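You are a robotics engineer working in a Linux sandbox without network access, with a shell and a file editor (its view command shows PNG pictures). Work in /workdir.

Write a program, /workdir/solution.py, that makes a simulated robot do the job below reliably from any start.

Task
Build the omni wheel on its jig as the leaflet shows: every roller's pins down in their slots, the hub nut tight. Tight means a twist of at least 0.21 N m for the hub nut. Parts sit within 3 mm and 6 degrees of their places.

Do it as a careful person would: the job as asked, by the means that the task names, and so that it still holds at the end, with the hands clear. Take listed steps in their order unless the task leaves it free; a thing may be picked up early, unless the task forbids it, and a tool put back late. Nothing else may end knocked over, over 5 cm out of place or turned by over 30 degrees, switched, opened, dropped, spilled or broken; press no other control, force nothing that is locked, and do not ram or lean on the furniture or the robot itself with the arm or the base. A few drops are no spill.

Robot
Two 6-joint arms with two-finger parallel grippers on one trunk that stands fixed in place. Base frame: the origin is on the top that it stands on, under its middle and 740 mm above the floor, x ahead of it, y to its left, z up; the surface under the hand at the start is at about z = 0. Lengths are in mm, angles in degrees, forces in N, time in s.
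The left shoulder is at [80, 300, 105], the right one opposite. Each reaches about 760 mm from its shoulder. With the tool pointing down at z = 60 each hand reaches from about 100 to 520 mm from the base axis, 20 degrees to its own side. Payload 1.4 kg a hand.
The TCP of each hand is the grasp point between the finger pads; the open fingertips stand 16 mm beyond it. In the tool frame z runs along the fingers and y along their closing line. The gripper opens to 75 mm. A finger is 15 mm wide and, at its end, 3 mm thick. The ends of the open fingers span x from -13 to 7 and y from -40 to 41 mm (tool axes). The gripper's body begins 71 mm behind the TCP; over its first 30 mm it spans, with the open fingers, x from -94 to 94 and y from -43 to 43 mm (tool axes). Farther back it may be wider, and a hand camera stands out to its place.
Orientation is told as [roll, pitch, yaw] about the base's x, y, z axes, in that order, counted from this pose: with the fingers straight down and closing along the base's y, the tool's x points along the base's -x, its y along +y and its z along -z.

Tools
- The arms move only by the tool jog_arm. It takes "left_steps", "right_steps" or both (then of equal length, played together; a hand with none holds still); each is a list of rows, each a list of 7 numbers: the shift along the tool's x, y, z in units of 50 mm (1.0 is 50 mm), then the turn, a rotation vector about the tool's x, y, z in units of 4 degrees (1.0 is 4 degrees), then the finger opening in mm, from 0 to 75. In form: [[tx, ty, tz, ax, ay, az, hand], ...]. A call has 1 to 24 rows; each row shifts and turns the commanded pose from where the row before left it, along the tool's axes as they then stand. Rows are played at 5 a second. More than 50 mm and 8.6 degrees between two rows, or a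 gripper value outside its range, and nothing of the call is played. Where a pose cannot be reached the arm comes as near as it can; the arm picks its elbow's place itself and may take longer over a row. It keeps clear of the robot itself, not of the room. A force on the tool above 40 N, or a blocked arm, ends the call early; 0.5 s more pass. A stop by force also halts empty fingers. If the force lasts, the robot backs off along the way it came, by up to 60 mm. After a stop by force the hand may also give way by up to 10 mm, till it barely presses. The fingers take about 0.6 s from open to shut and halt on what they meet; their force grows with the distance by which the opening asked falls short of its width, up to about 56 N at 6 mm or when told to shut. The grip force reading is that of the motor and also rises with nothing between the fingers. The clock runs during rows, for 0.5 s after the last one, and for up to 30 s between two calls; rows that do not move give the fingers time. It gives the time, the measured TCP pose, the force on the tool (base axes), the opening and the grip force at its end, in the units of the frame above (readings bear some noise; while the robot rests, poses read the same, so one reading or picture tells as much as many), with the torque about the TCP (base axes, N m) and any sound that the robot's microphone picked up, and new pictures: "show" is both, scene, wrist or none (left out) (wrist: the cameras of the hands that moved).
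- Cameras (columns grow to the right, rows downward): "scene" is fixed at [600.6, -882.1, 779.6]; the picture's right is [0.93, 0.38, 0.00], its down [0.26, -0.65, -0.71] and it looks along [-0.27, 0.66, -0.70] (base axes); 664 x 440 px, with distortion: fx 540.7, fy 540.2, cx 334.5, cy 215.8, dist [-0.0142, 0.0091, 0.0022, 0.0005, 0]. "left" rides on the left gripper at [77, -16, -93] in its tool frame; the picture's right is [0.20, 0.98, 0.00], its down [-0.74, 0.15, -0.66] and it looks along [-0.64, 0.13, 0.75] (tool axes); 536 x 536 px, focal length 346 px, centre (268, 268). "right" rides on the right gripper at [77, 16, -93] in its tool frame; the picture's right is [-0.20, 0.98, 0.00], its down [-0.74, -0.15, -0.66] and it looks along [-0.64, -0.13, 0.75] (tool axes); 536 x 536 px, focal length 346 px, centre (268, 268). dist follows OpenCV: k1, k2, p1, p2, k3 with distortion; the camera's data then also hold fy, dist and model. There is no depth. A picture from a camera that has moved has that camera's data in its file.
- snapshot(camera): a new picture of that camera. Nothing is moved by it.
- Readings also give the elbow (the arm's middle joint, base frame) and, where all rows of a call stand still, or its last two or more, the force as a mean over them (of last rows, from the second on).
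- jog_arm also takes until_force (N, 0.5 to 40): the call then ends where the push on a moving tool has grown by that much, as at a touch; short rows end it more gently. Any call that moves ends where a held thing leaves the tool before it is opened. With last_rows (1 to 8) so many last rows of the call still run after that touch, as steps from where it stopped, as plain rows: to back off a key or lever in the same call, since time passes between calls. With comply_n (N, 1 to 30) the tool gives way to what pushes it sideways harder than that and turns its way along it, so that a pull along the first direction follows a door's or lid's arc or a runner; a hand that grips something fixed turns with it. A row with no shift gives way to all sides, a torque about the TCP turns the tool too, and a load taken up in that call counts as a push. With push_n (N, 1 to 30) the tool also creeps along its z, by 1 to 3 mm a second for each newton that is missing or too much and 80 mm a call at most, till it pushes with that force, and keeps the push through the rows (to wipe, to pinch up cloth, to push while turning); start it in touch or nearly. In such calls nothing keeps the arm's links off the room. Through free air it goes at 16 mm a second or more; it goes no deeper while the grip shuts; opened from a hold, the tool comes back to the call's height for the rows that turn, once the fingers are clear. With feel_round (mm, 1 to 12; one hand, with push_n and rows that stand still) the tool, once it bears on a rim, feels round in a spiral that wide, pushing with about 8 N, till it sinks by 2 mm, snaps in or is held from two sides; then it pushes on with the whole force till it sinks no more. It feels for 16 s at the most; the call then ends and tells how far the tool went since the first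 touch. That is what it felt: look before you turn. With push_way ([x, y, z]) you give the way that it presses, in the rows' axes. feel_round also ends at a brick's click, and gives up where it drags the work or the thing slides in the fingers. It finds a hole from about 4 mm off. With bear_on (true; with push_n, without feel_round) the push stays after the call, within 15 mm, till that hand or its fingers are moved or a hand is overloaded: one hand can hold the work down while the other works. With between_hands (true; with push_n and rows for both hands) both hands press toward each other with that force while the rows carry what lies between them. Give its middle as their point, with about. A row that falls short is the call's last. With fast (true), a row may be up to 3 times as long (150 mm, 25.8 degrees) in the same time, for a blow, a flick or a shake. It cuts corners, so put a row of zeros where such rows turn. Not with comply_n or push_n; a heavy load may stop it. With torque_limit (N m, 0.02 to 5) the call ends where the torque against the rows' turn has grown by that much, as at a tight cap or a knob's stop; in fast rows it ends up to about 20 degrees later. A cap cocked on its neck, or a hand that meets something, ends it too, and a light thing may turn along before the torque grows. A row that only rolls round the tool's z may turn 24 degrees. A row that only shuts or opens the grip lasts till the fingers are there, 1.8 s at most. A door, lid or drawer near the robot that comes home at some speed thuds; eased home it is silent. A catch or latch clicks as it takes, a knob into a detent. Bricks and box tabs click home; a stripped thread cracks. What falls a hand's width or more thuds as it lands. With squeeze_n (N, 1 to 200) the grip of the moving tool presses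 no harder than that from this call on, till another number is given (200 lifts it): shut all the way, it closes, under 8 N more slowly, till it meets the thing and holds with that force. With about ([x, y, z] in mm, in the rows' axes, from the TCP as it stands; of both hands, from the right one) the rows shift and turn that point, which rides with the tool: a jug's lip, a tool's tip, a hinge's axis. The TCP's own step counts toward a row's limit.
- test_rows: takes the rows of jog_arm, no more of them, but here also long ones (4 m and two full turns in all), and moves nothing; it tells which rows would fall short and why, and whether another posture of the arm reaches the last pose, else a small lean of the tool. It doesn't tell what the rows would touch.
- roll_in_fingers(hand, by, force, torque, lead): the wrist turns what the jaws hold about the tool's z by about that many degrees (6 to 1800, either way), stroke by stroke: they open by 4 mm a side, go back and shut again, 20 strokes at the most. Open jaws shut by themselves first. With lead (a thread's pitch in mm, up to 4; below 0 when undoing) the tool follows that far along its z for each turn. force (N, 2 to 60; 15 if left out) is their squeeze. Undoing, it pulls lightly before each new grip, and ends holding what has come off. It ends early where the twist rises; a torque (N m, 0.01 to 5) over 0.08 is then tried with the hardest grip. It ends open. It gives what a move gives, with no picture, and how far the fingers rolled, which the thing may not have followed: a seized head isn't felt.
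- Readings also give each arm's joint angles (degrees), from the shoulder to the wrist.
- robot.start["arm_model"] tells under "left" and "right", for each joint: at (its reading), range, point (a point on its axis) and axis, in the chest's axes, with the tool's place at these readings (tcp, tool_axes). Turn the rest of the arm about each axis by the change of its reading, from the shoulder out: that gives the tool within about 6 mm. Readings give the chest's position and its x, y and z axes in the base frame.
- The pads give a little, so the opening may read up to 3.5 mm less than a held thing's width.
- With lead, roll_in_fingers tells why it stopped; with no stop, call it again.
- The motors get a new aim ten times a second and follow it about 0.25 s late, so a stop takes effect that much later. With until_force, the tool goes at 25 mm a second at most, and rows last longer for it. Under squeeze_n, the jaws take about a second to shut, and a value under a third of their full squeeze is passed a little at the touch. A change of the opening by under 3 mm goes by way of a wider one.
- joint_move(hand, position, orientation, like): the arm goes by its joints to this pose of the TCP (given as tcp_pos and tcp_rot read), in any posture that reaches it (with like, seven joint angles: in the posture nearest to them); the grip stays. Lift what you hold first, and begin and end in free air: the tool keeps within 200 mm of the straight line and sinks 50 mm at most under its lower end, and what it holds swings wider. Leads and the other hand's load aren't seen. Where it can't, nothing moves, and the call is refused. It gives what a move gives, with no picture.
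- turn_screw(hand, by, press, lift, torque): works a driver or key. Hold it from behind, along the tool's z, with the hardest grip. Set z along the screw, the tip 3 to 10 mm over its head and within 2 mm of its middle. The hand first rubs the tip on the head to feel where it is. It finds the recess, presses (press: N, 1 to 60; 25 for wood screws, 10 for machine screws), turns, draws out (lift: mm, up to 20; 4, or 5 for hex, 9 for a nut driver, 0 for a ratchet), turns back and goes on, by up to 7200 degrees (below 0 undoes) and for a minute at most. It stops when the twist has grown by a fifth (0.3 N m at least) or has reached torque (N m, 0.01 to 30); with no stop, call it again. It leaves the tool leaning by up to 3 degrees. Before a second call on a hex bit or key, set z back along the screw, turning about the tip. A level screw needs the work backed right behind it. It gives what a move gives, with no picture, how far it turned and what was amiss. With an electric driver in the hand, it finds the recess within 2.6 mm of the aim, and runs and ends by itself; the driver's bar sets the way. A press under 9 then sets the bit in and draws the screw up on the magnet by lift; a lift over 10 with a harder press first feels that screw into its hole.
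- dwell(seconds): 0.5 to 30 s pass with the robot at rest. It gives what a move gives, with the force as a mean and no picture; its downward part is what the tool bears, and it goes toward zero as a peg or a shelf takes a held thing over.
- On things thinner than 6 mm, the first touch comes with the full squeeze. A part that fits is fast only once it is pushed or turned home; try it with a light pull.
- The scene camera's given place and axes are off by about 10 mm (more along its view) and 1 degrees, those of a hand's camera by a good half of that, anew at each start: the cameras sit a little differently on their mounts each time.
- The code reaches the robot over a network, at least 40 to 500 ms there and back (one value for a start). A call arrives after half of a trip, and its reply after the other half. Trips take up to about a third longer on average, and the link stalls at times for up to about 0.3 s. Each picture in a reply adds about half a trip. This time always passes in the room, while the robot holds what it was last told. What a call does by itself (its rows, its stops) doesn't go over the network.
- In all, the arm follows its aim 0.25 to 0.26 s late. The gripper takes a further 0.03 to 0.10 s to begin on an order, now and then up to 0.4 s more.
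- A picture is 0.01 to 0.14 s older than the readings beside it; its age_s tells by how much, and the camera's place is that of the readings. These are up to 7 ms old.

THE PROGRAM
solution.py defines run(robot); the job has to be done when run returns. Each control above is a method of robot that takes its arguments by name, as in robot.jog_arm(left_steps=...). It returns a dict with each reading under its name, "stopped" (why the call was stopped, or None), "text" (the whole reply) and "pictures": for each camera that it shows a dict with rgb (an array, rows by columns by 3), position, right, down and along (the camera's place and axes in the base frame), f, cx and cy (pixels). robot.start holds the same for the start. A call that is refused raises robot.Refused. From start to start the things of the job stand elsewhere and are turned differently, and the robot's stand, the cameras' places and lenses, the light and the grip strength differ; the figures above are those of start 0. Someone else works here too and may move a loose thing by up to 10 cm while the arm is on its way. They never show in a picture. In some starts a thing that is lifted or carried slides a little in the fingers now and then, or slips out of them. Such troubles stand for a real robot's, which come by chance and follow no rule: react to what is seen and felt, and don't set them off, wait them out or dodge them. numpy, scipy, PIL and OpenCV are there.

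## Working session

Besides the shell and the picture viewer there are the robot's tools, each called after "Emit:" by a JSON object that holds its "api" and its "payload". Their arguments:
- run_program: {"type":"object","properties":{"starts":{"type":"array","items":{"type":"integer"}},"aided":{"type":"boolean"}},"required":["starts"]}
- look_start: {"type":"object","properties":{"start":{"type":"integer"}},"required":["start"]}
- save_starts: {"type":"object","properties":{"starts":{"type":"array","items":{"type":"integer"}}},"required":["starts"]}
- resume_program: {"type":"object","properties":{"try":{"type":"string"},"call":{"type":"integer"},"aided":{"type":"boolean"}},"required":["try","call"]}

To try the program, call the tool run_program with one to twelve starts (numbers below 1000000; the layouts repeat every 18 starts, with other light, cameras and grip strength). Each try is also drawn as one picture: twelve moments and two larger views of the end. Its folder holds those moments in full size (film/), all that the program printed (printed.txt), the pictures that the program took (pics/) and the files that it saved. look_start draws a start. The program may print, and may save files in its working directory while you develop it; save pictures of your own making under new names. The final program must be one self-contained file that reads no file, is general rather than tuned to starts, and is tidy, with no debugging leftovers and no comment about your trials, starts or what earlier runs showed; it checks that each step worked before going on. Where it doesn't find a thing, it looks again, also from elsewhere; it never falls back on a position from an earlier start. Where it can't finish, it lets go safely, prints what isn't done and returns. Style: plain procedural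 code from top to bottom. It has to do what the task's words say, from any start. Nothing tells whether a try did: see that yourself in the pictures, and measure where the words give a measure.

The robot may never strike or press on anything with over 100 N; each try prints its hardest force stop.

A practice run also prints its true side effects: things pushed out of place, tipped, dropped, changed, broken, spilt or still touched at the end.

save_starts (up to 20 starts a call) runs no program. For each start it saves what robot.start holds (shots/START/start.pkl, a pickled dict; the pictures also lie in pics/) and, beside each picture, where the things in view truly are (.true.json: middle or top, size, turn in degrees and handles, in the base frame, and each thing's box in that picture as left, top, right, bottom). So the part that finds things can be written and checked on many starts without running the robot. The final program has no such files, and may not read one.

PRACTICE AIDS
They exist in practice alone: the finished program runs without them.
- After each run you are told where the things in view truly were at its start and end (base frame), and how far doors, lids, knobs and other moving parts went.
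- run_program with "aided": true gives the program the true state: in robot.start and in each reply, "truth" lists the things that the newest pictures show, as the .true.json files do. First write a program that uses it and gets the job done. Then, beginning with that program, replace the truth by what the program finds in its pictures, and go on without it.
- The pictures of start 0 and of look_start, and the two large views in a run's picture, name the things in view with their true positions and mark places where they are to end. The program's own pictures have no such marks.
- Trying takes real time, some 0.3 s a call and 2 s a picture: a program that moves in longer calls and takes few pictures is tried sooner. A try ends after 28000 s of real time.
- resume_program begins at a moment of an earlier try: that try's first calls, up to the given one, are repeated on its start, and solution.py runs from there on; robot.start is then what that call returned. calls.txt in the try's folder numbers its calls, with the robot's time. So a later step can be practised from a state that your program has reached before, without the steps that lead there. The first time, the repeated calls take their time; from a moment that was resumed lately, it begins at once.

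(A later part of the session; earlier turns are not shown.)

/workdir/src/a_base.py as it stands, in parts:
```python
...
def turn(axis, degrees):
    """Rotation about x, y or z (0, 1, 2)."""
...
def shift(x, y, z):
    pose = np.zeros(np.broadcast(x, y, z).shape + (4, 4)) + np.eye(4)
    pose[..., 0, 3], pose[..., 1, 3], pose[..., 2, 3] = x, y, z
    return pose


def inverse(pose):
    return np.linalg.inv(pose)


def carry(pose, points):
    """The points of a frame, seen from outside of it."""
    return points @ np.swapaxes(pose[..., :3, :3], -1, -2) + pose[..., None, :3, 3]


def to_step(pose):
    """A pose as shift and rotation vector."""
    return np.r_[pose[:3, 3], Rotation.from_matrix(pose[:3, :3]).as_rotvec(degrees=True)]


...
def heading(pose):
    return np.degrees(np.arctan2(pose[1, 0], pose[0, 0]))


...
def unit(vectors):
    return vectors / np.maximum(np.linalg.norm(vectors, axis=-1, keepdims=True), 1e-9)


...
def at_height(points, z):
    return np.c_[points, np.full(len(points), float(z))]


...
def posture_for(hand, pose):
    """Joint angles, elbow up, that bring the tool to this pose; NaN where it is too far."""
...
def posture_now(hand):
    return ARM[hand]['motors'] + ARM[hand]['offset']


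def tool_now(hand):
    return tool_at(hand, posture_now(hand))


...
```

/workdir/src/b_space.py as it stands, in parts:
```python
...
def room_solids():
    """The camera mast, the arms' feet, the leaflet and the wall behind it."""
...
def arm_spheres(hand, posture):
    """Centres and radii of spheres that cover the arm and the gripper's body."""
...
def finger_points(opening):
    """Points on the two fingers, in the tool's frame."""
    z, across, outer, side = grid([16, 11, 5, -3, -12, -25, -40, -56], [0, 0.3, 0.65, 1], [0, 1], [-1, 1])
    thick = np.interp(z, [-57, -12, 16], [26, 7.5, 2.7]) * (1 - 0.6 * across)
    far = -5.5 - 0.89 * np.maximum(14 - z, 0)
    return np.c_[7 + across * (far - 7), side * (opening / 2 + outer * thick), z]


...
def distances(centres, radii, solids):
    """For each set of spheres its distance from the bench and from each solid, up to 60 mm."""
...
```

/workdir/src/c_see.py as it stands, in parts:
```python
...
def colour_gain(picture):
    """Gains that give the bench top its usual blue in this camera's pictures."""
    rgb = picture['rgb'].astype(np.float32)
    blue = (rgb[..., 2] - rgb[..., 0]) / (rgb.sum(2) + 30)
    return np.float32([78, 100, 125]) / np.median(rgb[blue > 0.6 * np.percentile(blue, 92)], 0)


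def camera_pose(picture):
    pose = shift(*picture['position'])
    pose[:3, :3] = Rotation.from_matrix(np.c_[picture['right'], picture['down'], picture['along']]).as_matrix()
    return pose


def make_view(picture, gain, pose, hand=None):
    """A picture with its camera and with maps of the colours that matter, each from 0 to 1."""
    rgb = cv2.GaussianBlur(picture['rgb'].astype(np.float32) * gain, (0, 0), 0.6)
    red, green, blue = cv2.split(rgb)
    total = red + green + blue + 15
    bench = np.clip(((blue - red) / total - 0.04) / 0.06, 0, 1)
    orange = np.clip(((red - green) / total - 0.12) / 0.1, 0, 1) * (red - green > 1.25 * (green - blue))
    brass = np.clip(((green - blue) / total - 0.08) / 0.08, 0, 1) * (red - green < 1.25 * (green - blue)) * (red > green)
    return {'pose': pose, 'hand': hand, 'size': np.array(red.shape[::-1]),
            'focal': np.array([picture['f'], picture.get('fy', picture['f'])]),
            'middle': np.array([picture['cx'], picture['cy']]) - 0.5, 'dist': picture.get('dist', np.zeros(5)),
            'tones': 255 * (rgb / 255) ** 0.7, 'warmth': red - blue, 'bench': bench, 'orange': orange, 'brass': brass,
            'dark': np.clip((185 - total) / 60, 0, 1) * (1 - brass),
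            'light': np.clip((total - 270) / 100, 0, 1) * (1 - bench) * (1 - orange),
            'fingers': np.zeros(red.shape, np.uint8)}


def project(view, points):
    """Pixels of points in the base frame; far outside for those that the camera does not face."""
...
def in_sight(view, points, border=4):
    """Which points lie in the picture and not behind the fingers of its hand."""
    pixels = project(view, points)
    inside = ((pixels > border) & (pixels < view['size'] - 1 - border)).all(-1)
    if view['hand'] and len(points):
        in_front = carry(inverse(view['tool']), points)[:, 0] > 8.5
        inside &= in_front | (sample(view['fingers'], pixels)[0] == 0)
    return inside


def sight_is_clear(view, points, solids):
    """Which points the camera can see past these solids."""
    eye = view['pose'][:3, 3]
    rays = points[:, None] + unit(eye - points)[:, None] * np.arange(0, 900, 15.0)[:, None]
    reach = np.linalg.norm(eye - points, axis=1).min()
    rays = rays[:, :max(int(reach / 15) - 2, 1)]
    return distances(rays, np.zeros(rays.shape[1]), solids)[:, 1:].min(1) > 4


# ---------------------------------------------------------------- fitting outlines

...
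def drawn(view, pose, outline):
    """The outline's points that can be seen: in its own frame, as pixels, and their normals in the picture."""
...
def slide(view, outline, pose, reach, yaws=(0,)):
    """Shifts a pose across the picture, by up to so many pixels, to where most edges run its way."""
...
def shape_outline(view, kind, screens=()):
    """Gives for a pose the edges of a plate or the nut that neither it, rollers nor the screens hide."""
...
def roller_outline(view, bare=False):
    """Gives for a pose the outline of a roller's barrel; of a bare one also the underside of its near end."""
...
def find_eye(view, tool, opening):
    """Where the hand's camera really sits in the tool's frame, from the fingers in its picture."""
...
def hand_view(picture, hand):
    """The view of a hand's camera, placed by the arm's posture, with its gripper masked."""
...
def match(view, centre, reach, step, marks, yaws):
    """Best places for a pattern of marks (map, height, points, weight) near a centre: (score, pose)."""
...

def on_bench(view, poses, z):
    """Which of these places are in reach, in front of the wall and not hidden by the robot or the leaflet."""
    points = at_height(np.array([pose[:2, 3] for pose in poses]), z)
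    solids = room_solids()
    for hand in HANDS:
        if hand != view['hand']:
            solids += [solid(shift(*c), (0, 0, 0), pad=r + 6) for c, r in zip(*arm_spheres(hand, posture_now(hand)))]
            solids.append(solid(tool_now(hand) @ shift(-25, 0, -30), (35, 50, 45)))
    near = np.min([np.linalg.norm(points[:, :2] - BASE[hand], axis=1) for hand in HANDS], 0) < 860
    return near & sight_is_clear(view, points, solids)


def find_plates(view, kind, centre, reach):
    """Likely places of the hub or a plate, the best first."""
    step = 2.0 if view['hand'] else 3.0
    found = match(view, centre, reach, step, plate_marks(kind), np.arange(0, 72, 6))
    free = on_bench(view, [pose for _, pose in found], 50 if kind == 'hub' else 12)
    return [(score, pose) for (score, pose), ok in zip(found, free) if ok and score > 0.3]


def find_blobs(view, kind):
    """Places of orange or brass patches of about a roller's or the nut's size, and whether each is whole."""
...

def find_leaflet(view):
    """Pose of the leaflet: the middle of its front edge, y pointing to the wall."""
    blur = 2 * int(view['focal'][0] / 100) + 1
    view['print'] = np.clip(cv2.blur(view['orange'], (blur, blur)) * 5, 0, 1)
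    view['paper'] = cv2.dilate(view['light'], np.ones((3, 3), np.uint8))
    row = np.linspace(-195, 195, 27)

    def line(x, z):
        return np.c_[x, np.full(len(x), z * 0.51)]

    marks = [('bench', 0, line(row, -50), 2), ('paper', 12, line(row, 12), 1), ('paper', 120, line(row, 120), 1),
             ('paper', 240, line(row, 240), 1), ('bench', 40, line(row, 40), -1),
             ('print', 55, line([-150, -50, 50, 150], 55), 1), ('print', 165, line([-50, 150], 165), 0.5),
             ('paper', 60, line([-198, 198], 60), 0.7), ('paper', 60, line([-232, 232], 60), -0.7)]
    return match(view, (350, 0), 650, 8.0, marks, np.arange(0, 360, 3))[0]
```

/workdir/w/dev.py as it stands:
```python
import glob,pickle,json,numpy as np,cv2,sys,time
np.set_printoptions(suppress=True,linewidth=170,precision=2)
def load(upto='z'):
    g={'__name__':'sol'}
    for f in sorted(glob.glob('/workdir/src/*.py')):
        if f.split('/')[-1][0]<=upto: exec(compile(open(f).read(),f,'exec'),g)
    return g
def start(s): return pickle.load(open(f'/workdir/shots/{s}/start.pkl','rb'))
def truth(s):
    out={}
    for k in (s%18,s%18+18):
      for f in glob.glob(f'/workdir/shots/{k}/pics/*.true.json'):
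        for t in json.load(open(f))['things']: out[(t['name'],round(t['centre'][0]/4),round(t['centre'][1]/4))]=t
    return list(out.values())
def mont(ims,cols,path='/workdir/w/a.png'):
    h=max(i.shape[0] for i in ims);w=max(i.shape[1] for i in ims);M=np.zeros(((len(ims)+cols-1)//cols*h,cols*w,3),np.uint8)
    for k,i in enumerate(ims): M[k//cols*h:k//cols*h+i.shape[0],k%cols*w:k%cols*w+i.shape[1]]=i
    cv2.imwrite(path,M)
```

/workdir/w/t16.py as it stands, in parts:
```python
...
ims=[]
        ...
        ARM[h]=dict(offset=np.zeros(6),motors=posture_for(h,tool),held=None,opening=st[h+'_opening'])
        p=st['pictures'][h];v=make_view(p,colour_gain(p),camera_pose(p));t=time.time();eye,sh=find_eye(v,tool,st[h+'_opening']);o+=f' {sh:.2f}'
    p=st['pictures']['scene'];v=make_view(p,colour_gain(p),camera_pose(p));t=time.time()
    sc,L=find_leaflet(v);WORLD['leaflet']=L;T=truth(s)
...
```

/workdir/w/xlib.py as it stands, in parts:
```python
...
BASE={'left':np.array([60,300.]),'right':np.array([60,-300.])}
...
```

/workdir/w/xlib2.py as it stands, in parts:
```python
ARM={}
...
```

View /workdir/w/a.png

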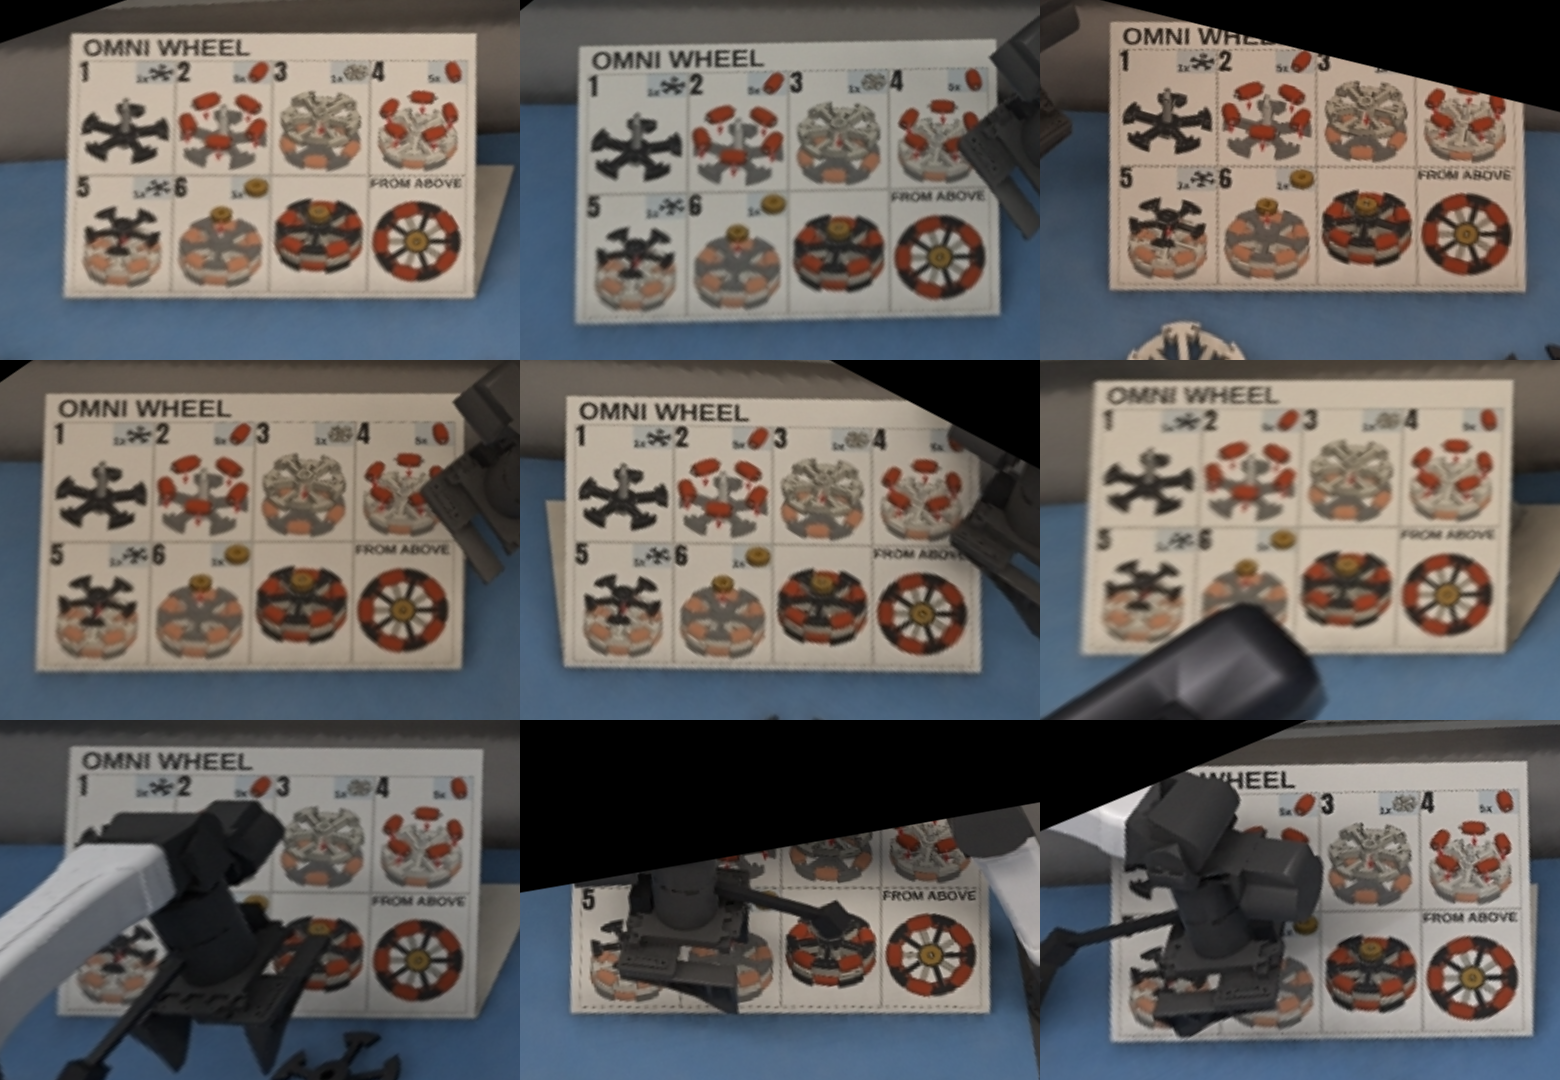

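```bash
cd /workdir; python3 - <<'E'
import re
p='src/c_see.py';s=open(p).read()
s=s.replace("view['fingers']","view['hidden']").replace("'fingers': np.zeros","'hidden': np.zeros")
s=s.replace("np.clip((185 - total) / 60, 0, 1)","np.clip((215 - total) / 60, 0, 1)")
a=s.index("def sight_is_clear");b=s.index("# ---------------------------------------------------------------- fitting")
s=s[:a]+'''def behind(view, points, solids):
    """Which points are inside one of these solids, or hidden by one."""
    eye = view['pose'][:3, 3]
    reach = np.linalg.norm(eye - points, axis=1, keepdims=True)
    rays = points[:, None] + unit(eye - points)[:, None] * np.minimum(np.arange(0, 500, 12.0), reach - 30)[..., None]
    return distances(rays, np.zeros(rays.shape[1]), solids)[:, 1:].min(1) < 4


def scene_view(picture):
    """The view of the fixed camera with the robot masked."""
    view = make_view(picture, WORLD['gain'], WORLD['scene_fix'] @ camera_pose(picture))
    balls = [(shift(13, 0, 98) @ turn(1, -18.9) @ [0, 0, z, 1], 22) for z in range(0, 500, 20)]
    balls += [((8, 0, 25), 50), ((10, 0, 70), 35), ((-115, 0, 630), 75)]
    for hand in HANDS:
        balls += list(zip(*arm_spheres(hand, posture_now(hand)))) + [((*BASE[hand], z), 50) for z in (30, 90, 150)]
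        balls += [(point, 8) for point in carry(tool_now(hand), finger_points(ARM[hand]['opening']))]
    for centre, radius in balls:
        centre = np.array(centre[:3], float)
        size = max(radius + 4, 14) * view['focal'][0] / max((centre - view['pose'][:3, 3]) @ view['pose'][:3, 2], 100)
        cv2.circle(view['hidden'], tuple(np.int32(project(view, centre[None])[0]).tolist()), int(size + 1), 1, -1)
    return view


'''+s[b:]
a=s.index("def on_bench");b=s.index("def find_plates")
s=s[:a]+'''def on_bench(view, poses, z):
    """Which of these places are in reach and in plain sight, in front of the wall and the leaflet."""
    points = at_height(np.array([pose[:2, 3] for pose in poses]), z)
    near = np.min([np.linalg.norm(points[:, :2] - BASE[hand], axis=1) for hand in HANDS], 0) < 860
    return near & in_sight(view, points) & ~behind(view, points, room_solids())


'''+s[b:]
s=s.replace('''    """Which points lie in the picture and not behind the fingers of its hand."""''','''    """Which points lie in the picture and not behind the robot."""''')
s=s.replace('''    if view['hand'] and len(points):
        in_front = carry(inverse(view['tool']), points)[:, 0] > 8.5
''','''    if len(points):
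        in_front = carry(inverse(view['tool']), points)[:, 0] > 8.5 if view['hand'] else False
''')
a=s.index("def find_leaflet")
s=s[:a]+'''def find_leaflet(view):
    """Score and pose of the leaflet: the middle of its front edge, y pointing to the wall."""
    blur = (2 * int(view['focal'][0] / 110) + 1,) * 2
    view['print'] = np.clip(cv2.blur(view['orange'], blur) * 5, 0, 1)
    view['ink'] = np.clip(cv2.blur(1 - np.maximum(view['light'], view['bench']), blur) * 2, 0, 1)
    view['paper'] = cv2.dilate(view['light'], np.ones((3, 3), np.uint8))
    row, gutters = np.linspace(-195, 195, 27), [-198, -100, 0, 198]
    marks = [('bench', -25, row, 2), ('paper', 8, row, 1), ('paper', 115, row, 1), ('paper', 250, row[13:], 0.5),
             ('paper', 60, gutters, 0.7), ('paper', 175, gutters, 0.7), ('ink', 165, [-148, -50], 0.7),
             ('ink', 58, [-148, 48, 146], 1), ('print', 58, [48, 125, 170], 1.5), ('print', 170, [-50, 146], 1),
             ('print', 170, [-148, 48], -0.5), ('paper', 150, [-232, 232], -0.7), ('paper', 295, row, -0.5)]
    marks = [(name, max(z, 0), np.c_[x, np.full(len(x), 0.51 * z if z > 0 else z)], weight) for name, z, x, weight in marks]
    _, rough = match(view, (350, 0), 650, 9.0, marks, np.arange(0, 360, 4))[0]
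    return match(view, rough[:2, 3], 40, 3.0, marks, heading(rough) + np.arange(-8, 9))[0]


'''
open(p,'w').write(s)
p='w/t16.py';s=open(p).read()
s=s.replace("v=make_view(p,colour_gain(p),camera_pose(p));t=time.time()\n    sc","WORLD.update(gain=colour_gain(p),scene_fix=np.eye(4));v=scene_view(p);t=time.time();ims.append(np.uint8(v['tones'][...,::-1].clip(0,255)*(1-.5*v['hidden'][...,None])))\n    sc")
s+="mont([ims[k] for k in (0,1,2,9,12,21)],3)\n"
open(p,'w').write(s)
E
cd w; python3 t16.py
```

```text
 0 0.98 0.98 leaf 0.75 ? [554.   6.] -42 hub 0.46@214,0.35@943 mid 0.41@603,0.39@524 cov 0.95@33,0.37@29 nut 1.19@1241,1.21@1210,1.29@1160,0.75@31 rol 10 37 1.6s
 1 0.97 0.95 leaf 0.54 [-14.   2.] -1 hub 0.55@17,0.45@165 mid 0.88@15,0.43@498 cov 0.89@17,0.39@39 nut 0.58@16 rol 10 15 1.6s
 2 0.97 0.98 leaf 0.89 ? [500.  36.] -136 hub 0.48@180 mid 0.41@15,0.39@582 cov 0.93@19 nut 0.57@18 rol 10 14 1.6s
 3 1.00 0.97 leaf 0.90 [ 8. 11.] -2 hub 0.83@12,0.51@183 mid 0.44@629,0.39@578 cov 0.95@12,0.38@180 nut 0.75@13 rol 8 17 1.6s
 4 0.96 0.92 leaf 0.84 [-42.  26.] 1 hub 0.90@4,0.41@135 mid 0.47@9,0.43@593 cov 0.86@8 nut 0.80@9 rol 7 8 1.6s
 5 0.99 0.96 leaf 0.42 [ 5. -4.] 7 hub 0.93@11,0.51@208 mid 0.88@16,0.49@574 cov 0.96@14,0.35@47 nut 0.81@11 rol 10 14 1.6s
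 6 0.99 0.95 leaf 0.85 ? [512.  21.] -50 hub 0.31@244 mid 0.89@30,0.43@621 cov 0.37@796 nut 1.36@1338,0.94@19 rol 9 29 1.6s
 7 0.98 0.98 leaf 0.86 [-23.   9.] 2 hub 0.91@21,0.41@252 mid 0.85@19,0.49@736 cov 0.82@14 nut 0.91@14 rol 9 21 1.6s
 8 0.98 1.00 leaf 0.85 ? [590. -63.] -43 hub 0.50@30 mid 0.88@29,0.39@494 cov  nut 0.67@29 rol 7 34 1.6s
 9 0.98 0.97 leaf 0.92 ? [512. -60.] -46 hub  mid 0.47@13,0.39@488 cov 0.39@112 nut 0.35@12 rol 2 6 1.6s
10 0.98 0.95 leaf 0.84 [-24. -14.] -0 hub 0.49@157,0.48@20 mid 0.49@494,0.40@686 cov 0.89@25,0.33@292 nut 0.66@27 rol 8 19 1.6s
11 0.99 0.98 leaf 0.93 ? [578.  -9.] -40 hub 0.83@12,0.31@206 mid 0.91@12,0.48@672 cov  nut 1.71@1088,0.68@13 rol 7 14 1.6s
12 0.96 0.98 leaf 0.80 ? [518.  63.] -49 hub 0.52@321,0.32@519 mid 0.39@525,0.35@572 cov 0.94@31,0.38@35 nut 0.55@29 rol 8 32 1.7s
13 0.98 0.98 leaf 0.78 [ 7. 21.] -2 hub 0.92@21,0.53@203 mid 0.89@25,0.36@566 cov 0.96@22,0.42@575 nut 0.78@21 rol 10 25 1.7s
14 0.97 0.98 leaf 0.83 ? [ 560. -144.] -47 hub 0.77@7,0.45@219 mid 0.92@10,0.48@539 cov 0.90@9 nut 0.84@12 rol 10 12 1.6s
15 0.78 0.98 leaf 0.46 [-3.  8.] 7 hub 0.89@13,0.51@124 mid 0.86@21,0.49@651 cov 0.96@14,0.39@452 nut 0.44@1432,0.76@16 rol 10 16 1.6s
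16 0.98 0.99 leaf 0.90 ? [584. -27.] -45 hub 0.73@11 mid 0.93@9,0.39@551 cov  nut 0.63@14 rol 7 12 1.6s
17 0.98 0.97 leaf 0.85 ? [506. -21.] -135 hub 0.72@29,0.47@258 mid 0.48@673,0.44@707 cov 0.90@26,0.37@379 nut 0.66@28 rol 10 28 1.6s
18 0.97 0.97 leaf 0.66 ? [512.  18.] -40 hub 0.48@176,0.34@499 mid 0.37@567,0.36@563 cov 0.95@9,0.40@57 nut 0.67@10 rol 10 9 1.6s
19 0.98 0.94 leaf 0.52 [-2. 20.] 3 hub 0.79@11,0.47@183 mid 0.54@18,0.39@490 cov 0.92@9,0.48@183 nut 0.67@8 rol 9 15 1.6s
20 0.96 0.97 leaf 0.90 ? [527.  27.] -136 hub 0.51@180 mid 0.45@11,0.39@550 cov 0.96@11,0.43@322 nut 0.64@15 rol 10 13 1.6s
21 1.00 0.97 leaf 0.70 [-6. 14.] 2 hub  mid 0.47@817,0.39@28 cov 0.56@17,0.33@49 nut 0.73@15 rol 6 17 1.6s
22 0.95 0.94 leaf 0.88 [-17.  -8.] -1 hub 0.48@13,0.44@111 mid 0.48@479,0.43@476 cov 0.92@12,0.34@67 nut 0.63@19 rol 9 18 1.6s
23 1.00 0.98 leaf 0.38 [14. -2.] -3 hub 0.83@18,0.48@216 mid 0.94@19,0.49@450 cov 0.94@17,0.35@402 nut 0.81@19 rol 10 19 1.6s
24 0.97 0.97 leaf 0.81 ? [518.  15.] -45 hub 0.36@268 mid 0.86@45,0.39@558 cov  nut 0.93@42 rol 9 49 1.6s
25 0.98 0.98 leaf 0.85 [-40.  18.] 1 hub 0.91@6,0.45@234 mid 0.79@14,0.48@713 cov 0.85@10 nut 0.90@7 rol 8 10 1.6s
26 0.98 0.94 leaf 0.82 ? [593. -42.] -44 hub 0.39@29,0.31@178 mid 0.91@30,0.39@511 cov 0.33@493,0.32@528 nut 0.70@28 rol 7 34 1.9s
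27 0.98 0.95 leaf 0.77 ? [500. -33.] -51 hub 0.87@8 mid 0.88@14,0.40@491 cov 0.37@726,0.35@717 nut 0.81@5 rol 8 19 2.0s
28 1.00 0.96 leaf 0.88 [ 4. 10.] -1 hub 0.80@11,0.48@188 mid 0.48@462,0.40@474 cov 0.93@9 nut 0.64@8 rol 7 15 1.8s
29 0.97 0.92 leaf 0.91 ? [554. -12.] -40 hub 0.60@7,0.33@220 mid 0.90@9,0.46@687 cov  nut 0.62@9 rol 9 8 1.7s
30 0.94 0.99 leaf 0.67 ? [500.  78.] -47 hub 0.58@312 mid 0.39@609,0.39@569 cov 0.96@11,0.34@41 nut 0.76@10 rol 9 14 1.7s
31 0.98 0.97 leaf 0.92 [  0. -34.] -1 hub 0.68@25,0.31@183 mid 0.91@26,0.46@608 cov 0.34@567 nut 0.81@24 rol 8 26 2.0s
32 0.98 0.98 leaf 0.82 ? [ 563. -144.] -48 hub 0.84@9,0.47@216 mid 0.87@14 cov 0.94@9,0.42@823 nut 0.88@13 rol 10 17 2.0s
33 0.94 0.98 leaf 0.63 [ 28. -11.] -2 hub 0.90@29,0.47@130 mid 0.87@29,0.48@690 cov 0.96@28,0.41@413 nut 1.25@1422,0.74@24 rol 10 27 1.8s
34 0.98 0.98 leaf 0.74 ? [611. -18.] -39 hub 0.51@234,0.35@927 mid 0.39@598,0.39@583 cov 0.96@17,0.39@31 nut 0.76@22 rol 10 14 2.0s
35 0.98 0.97 leaf 0.86 ? [506.  15.] -137 hub 0.67@25,0.42@236 mid 0.48@653,0.44@691 cov 0.85@19 nut 0.65@19 rol 10 25 2.0s
```

View /workdir/w/a.png

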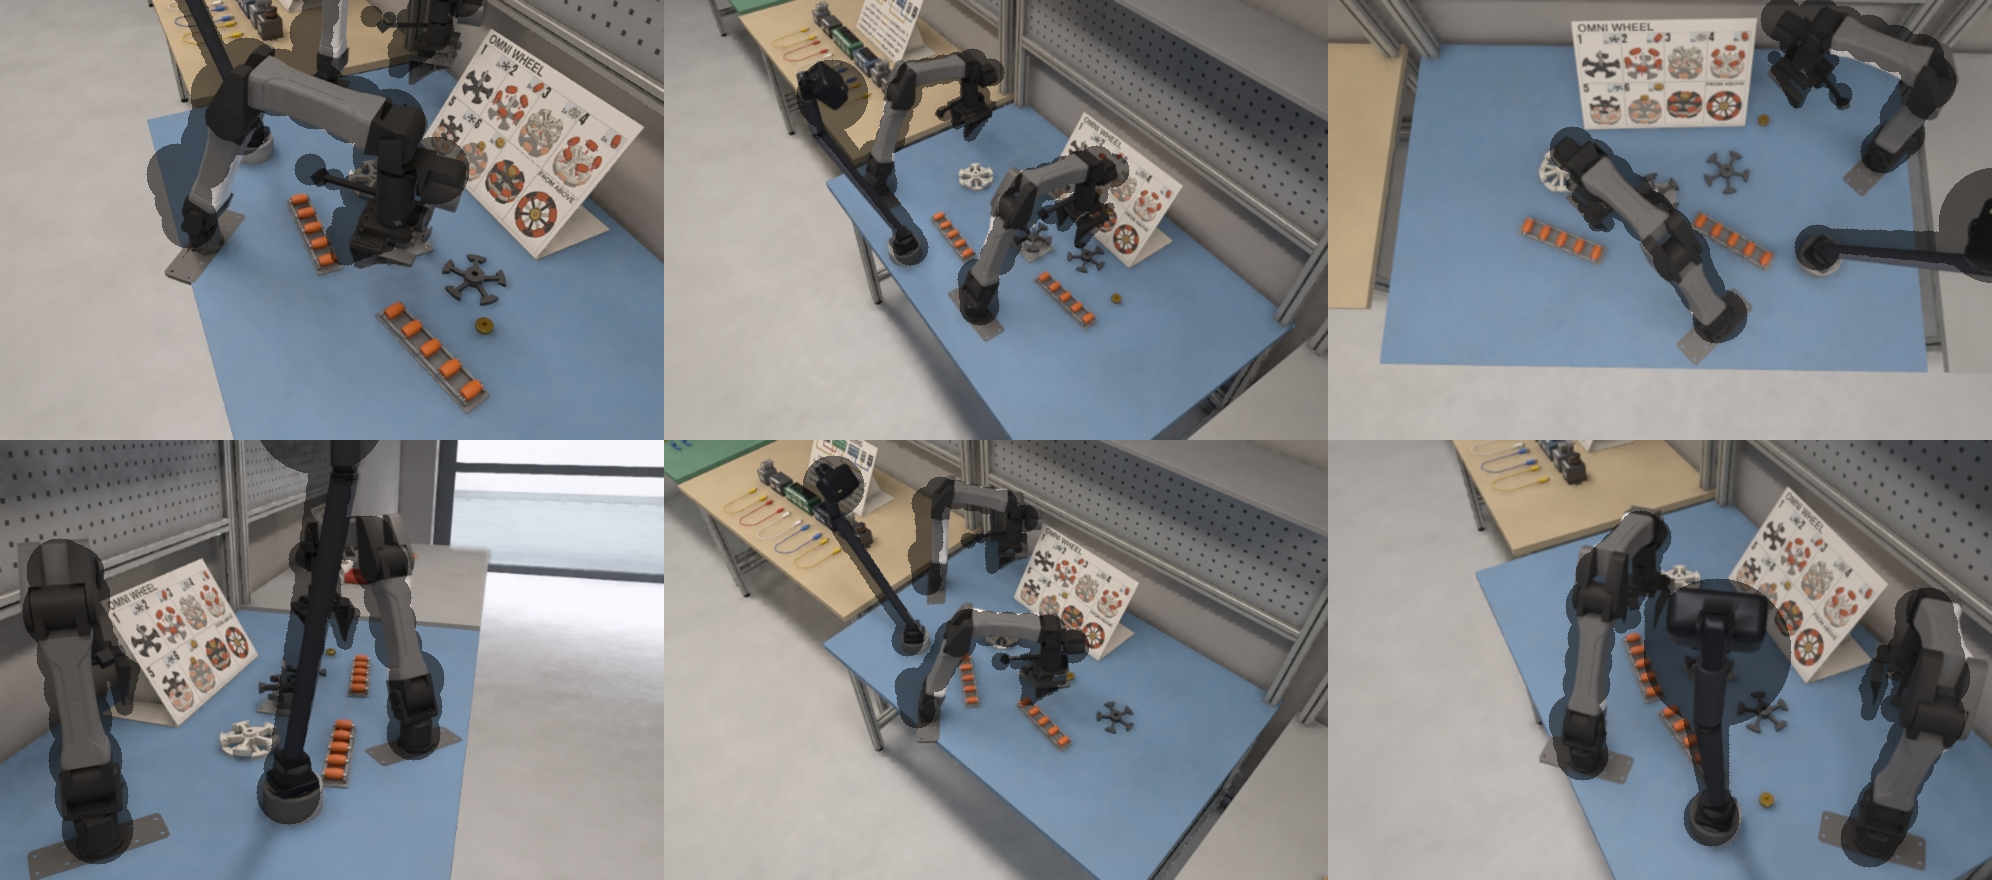

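```bash
cd /workdir/w; cat > t18.py <<'E'
from dev import *
globals().update(load('c'))
L=pickle.load(open('../runs/006_start0/log.pkl','rb'));st=start(0);h='right'
d=np.array([posture_for(h,r['arms'][h]['read'])-(r['arms'][h]['q']-[0,0,0,0,90,0]) for t,r in L]);print(d.mean(0)*100,d.std(0)*100)
WORLD.update(leaflet=None,edges={})
tool=shift(*st[h+'_tcp_pos']);tool[:3,:3]=Rotation.from_euler('xyz',st[h+'_tcp_rot'],degrees=True).as_matrix();tool=tool@DOWN
p=st['pictures'][h];g=colour_gain(p);eye,sh=find_eye(make_view(p,g,camera_pose(p)),tool,st[h+'_opening']);print(eye)
ims=[]
def view(r):
    a=r['arms'][h];ARM[h]=dict(offset=np.zeros(6),motors=a['q']-[0,0,0,0,90,0],held=None,opening=float(a['open']),gain=g,eye=eye);return hand_view(r['pictures'][h],h)
def show(v,items):
    im=np.uint8((v['tones'][...,::-1]*(1-.3*v['hidden'][...,None])).clip(0,255))[:330,60:480];im=cv2.resize(im,None,fx=1.5,fy=1.5,interpolation=cv2.INTER_CUBIC)
    for o,P in items:
        for u in drawn(v,P,o)[1]: cv2.circle(im,tuple(np.int32((u-[60,0]+.5)*1.5).tolist()),1,(0,255,0),-1)
    ims.append(im)
for k in (0,20):
    t=time.time();v=view(L[k][1]);f=find_plates(v,'hub',(416,-147),120);t1=time.time();print([(round(a,2),b[:2,3],heading(b)) for a,b in f])
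    o=shape_outline(v,'hub');P=slide(v,o,shift(416,-147,0)@turn(2,-45),30);t2=time.time();P,sh=fit(v,v['tones'],o,P,[8,8,8,3,3,4],(6,4,2,2));print(to_step(P),sh,t1-t,t2-t1,time.time()-t2)
show(v,[(o,P)])
L=pickle.load(open('../runs/005_start0/log.pkl','rb'))
for k in (6,7):
    v=view(L[k][1]);b=find_blobs(v,'nut');o=shape_outline(v,'nut');P=b[0][1]@shift(0,0,-10);P=slide(v,o,P,15);P,sh=fit(v,v['tones'],o,P,[8,8,8,2,2,.1],(6,4,2,2));print([a for a,_ in b],to_step(P),sh);show(v,[(o,P)])
for k in (8,9,10):
    v=view(L[k][1]);it=[];o=roller_outline(v)
    for a,P in find_blobs(v,'roller'):
        t=time.time();r=[fit(v,v['warmth'],o,P@turn(2,y),[8,8,6,.1,3,30],(12,8,5,3,2)) for y in range(0,180,30)];P,sh=max(r,key=lambda x:x[1]);it.append((o,P));print(k,round(a,2),P[:3,3],P[:3,0],np.array([x[1] for x in r]),round(time.time()-t,2))
    show(v,it)
mont(ims,3)
E
python3 t18.py
```

```text
[-0.43 -0.53  0.93 -0.33  0.6   0.48] [3.66 4.78 6.1  5.51 3.49 4.28]
[[ -0.21  -0.74  -0.64  75.28]
 [  0.98  -0.16  -0.13  17.25]
 [ -0.01  -0.65   0.76 -93.19]
 [  0.     0.     0.     1.  ]]
[(np.float32(0.76), array([ 416., -155.]), np.float64(29.999999999999996)), (np.float32(0.32), array([ 448., -113.]), np.float64(42.0))]
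[ 419.   -154.79    1.8    -1.75   -0.65  -44.87] 0.930635838150289 0.4691159725189209 0.061943769454956055 0.032967567443847656
[(np.float32(0.73), array([ 416., -157.]), np.float64(29.999999999999996))]
[ 420.2  -157.07    1.94   -1.86   -0.78  -45.15] 0.9197994987468672 0.3836324214935303 0.05296039581298828 0.03128385543823242
[np.float64(0.70655941460812)] [ 618.85 -291.68   -4.76   -1.84   -1.02    0.  ] 0.7833333333333333
[np.float64(0.8023669033581031)] [ 615.81 -292.77   -4.88   -0.38    0.45   -0.  ] 0.8426966292134831
8 1.04 [ 462.13 -328.47   12.99] [ 0.53  0.85 -0.05] [0.13 1.   1.   1.   0.13 0.12] 0.06
8 1.01 [ 502.05 -353.49   12.62] [ 0.53  0.84 -0.05] [0.18 1.   1.   1.   0.1  0.09] 0.06
8 1.07 [ 541.53 -377.89   12.88] [ 0.52  0.85 -0.04] [1.   1.   1.   1.   0.21 0.16] 0.07
8 2.22 [ 584.06 -405.05   20.63] [ 0.62  0.78 -0.04] [0.16 0.4  0.49 0.41 0.31 0.22] 0.06
9 1.03 [ 462.41 -328.12   15.44] [ 0.53  0.85 -0.04] [0.22 0.84 1.   0.85 0.19 0.31] 0.06
9 1.06 [ 502.22 -352.65   15.44] [ 0.53  0.85 -0.04] [0.25 0.9  1.   0.85 0.19 0.24] 0.06
9 1.23 [ 541.46 -377.19   15.89] [ 0.53  0.85 -0.05] [0.25 0.97 0.97 0.9  0.21 0.24] 0.05
9 0.57 [ 580.61 -401.72   16.41] [ 0.54  0.84 -0.04] [0.54 1.   0.58 0.61 0.31 0.41] 0.05
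10 1.25 [ 273.42 -232.01   16.7 ] [ 0.72  0.69 -0.05] [0.1  1.   1.   0.12 0.22 0.21] 0.05
10 1.14 [ 305.67 -265.89   17.16] [ 0.73  0.69 -0.05] [0.15 1.   1.   0.16 0.07 0.13] 0.06
```

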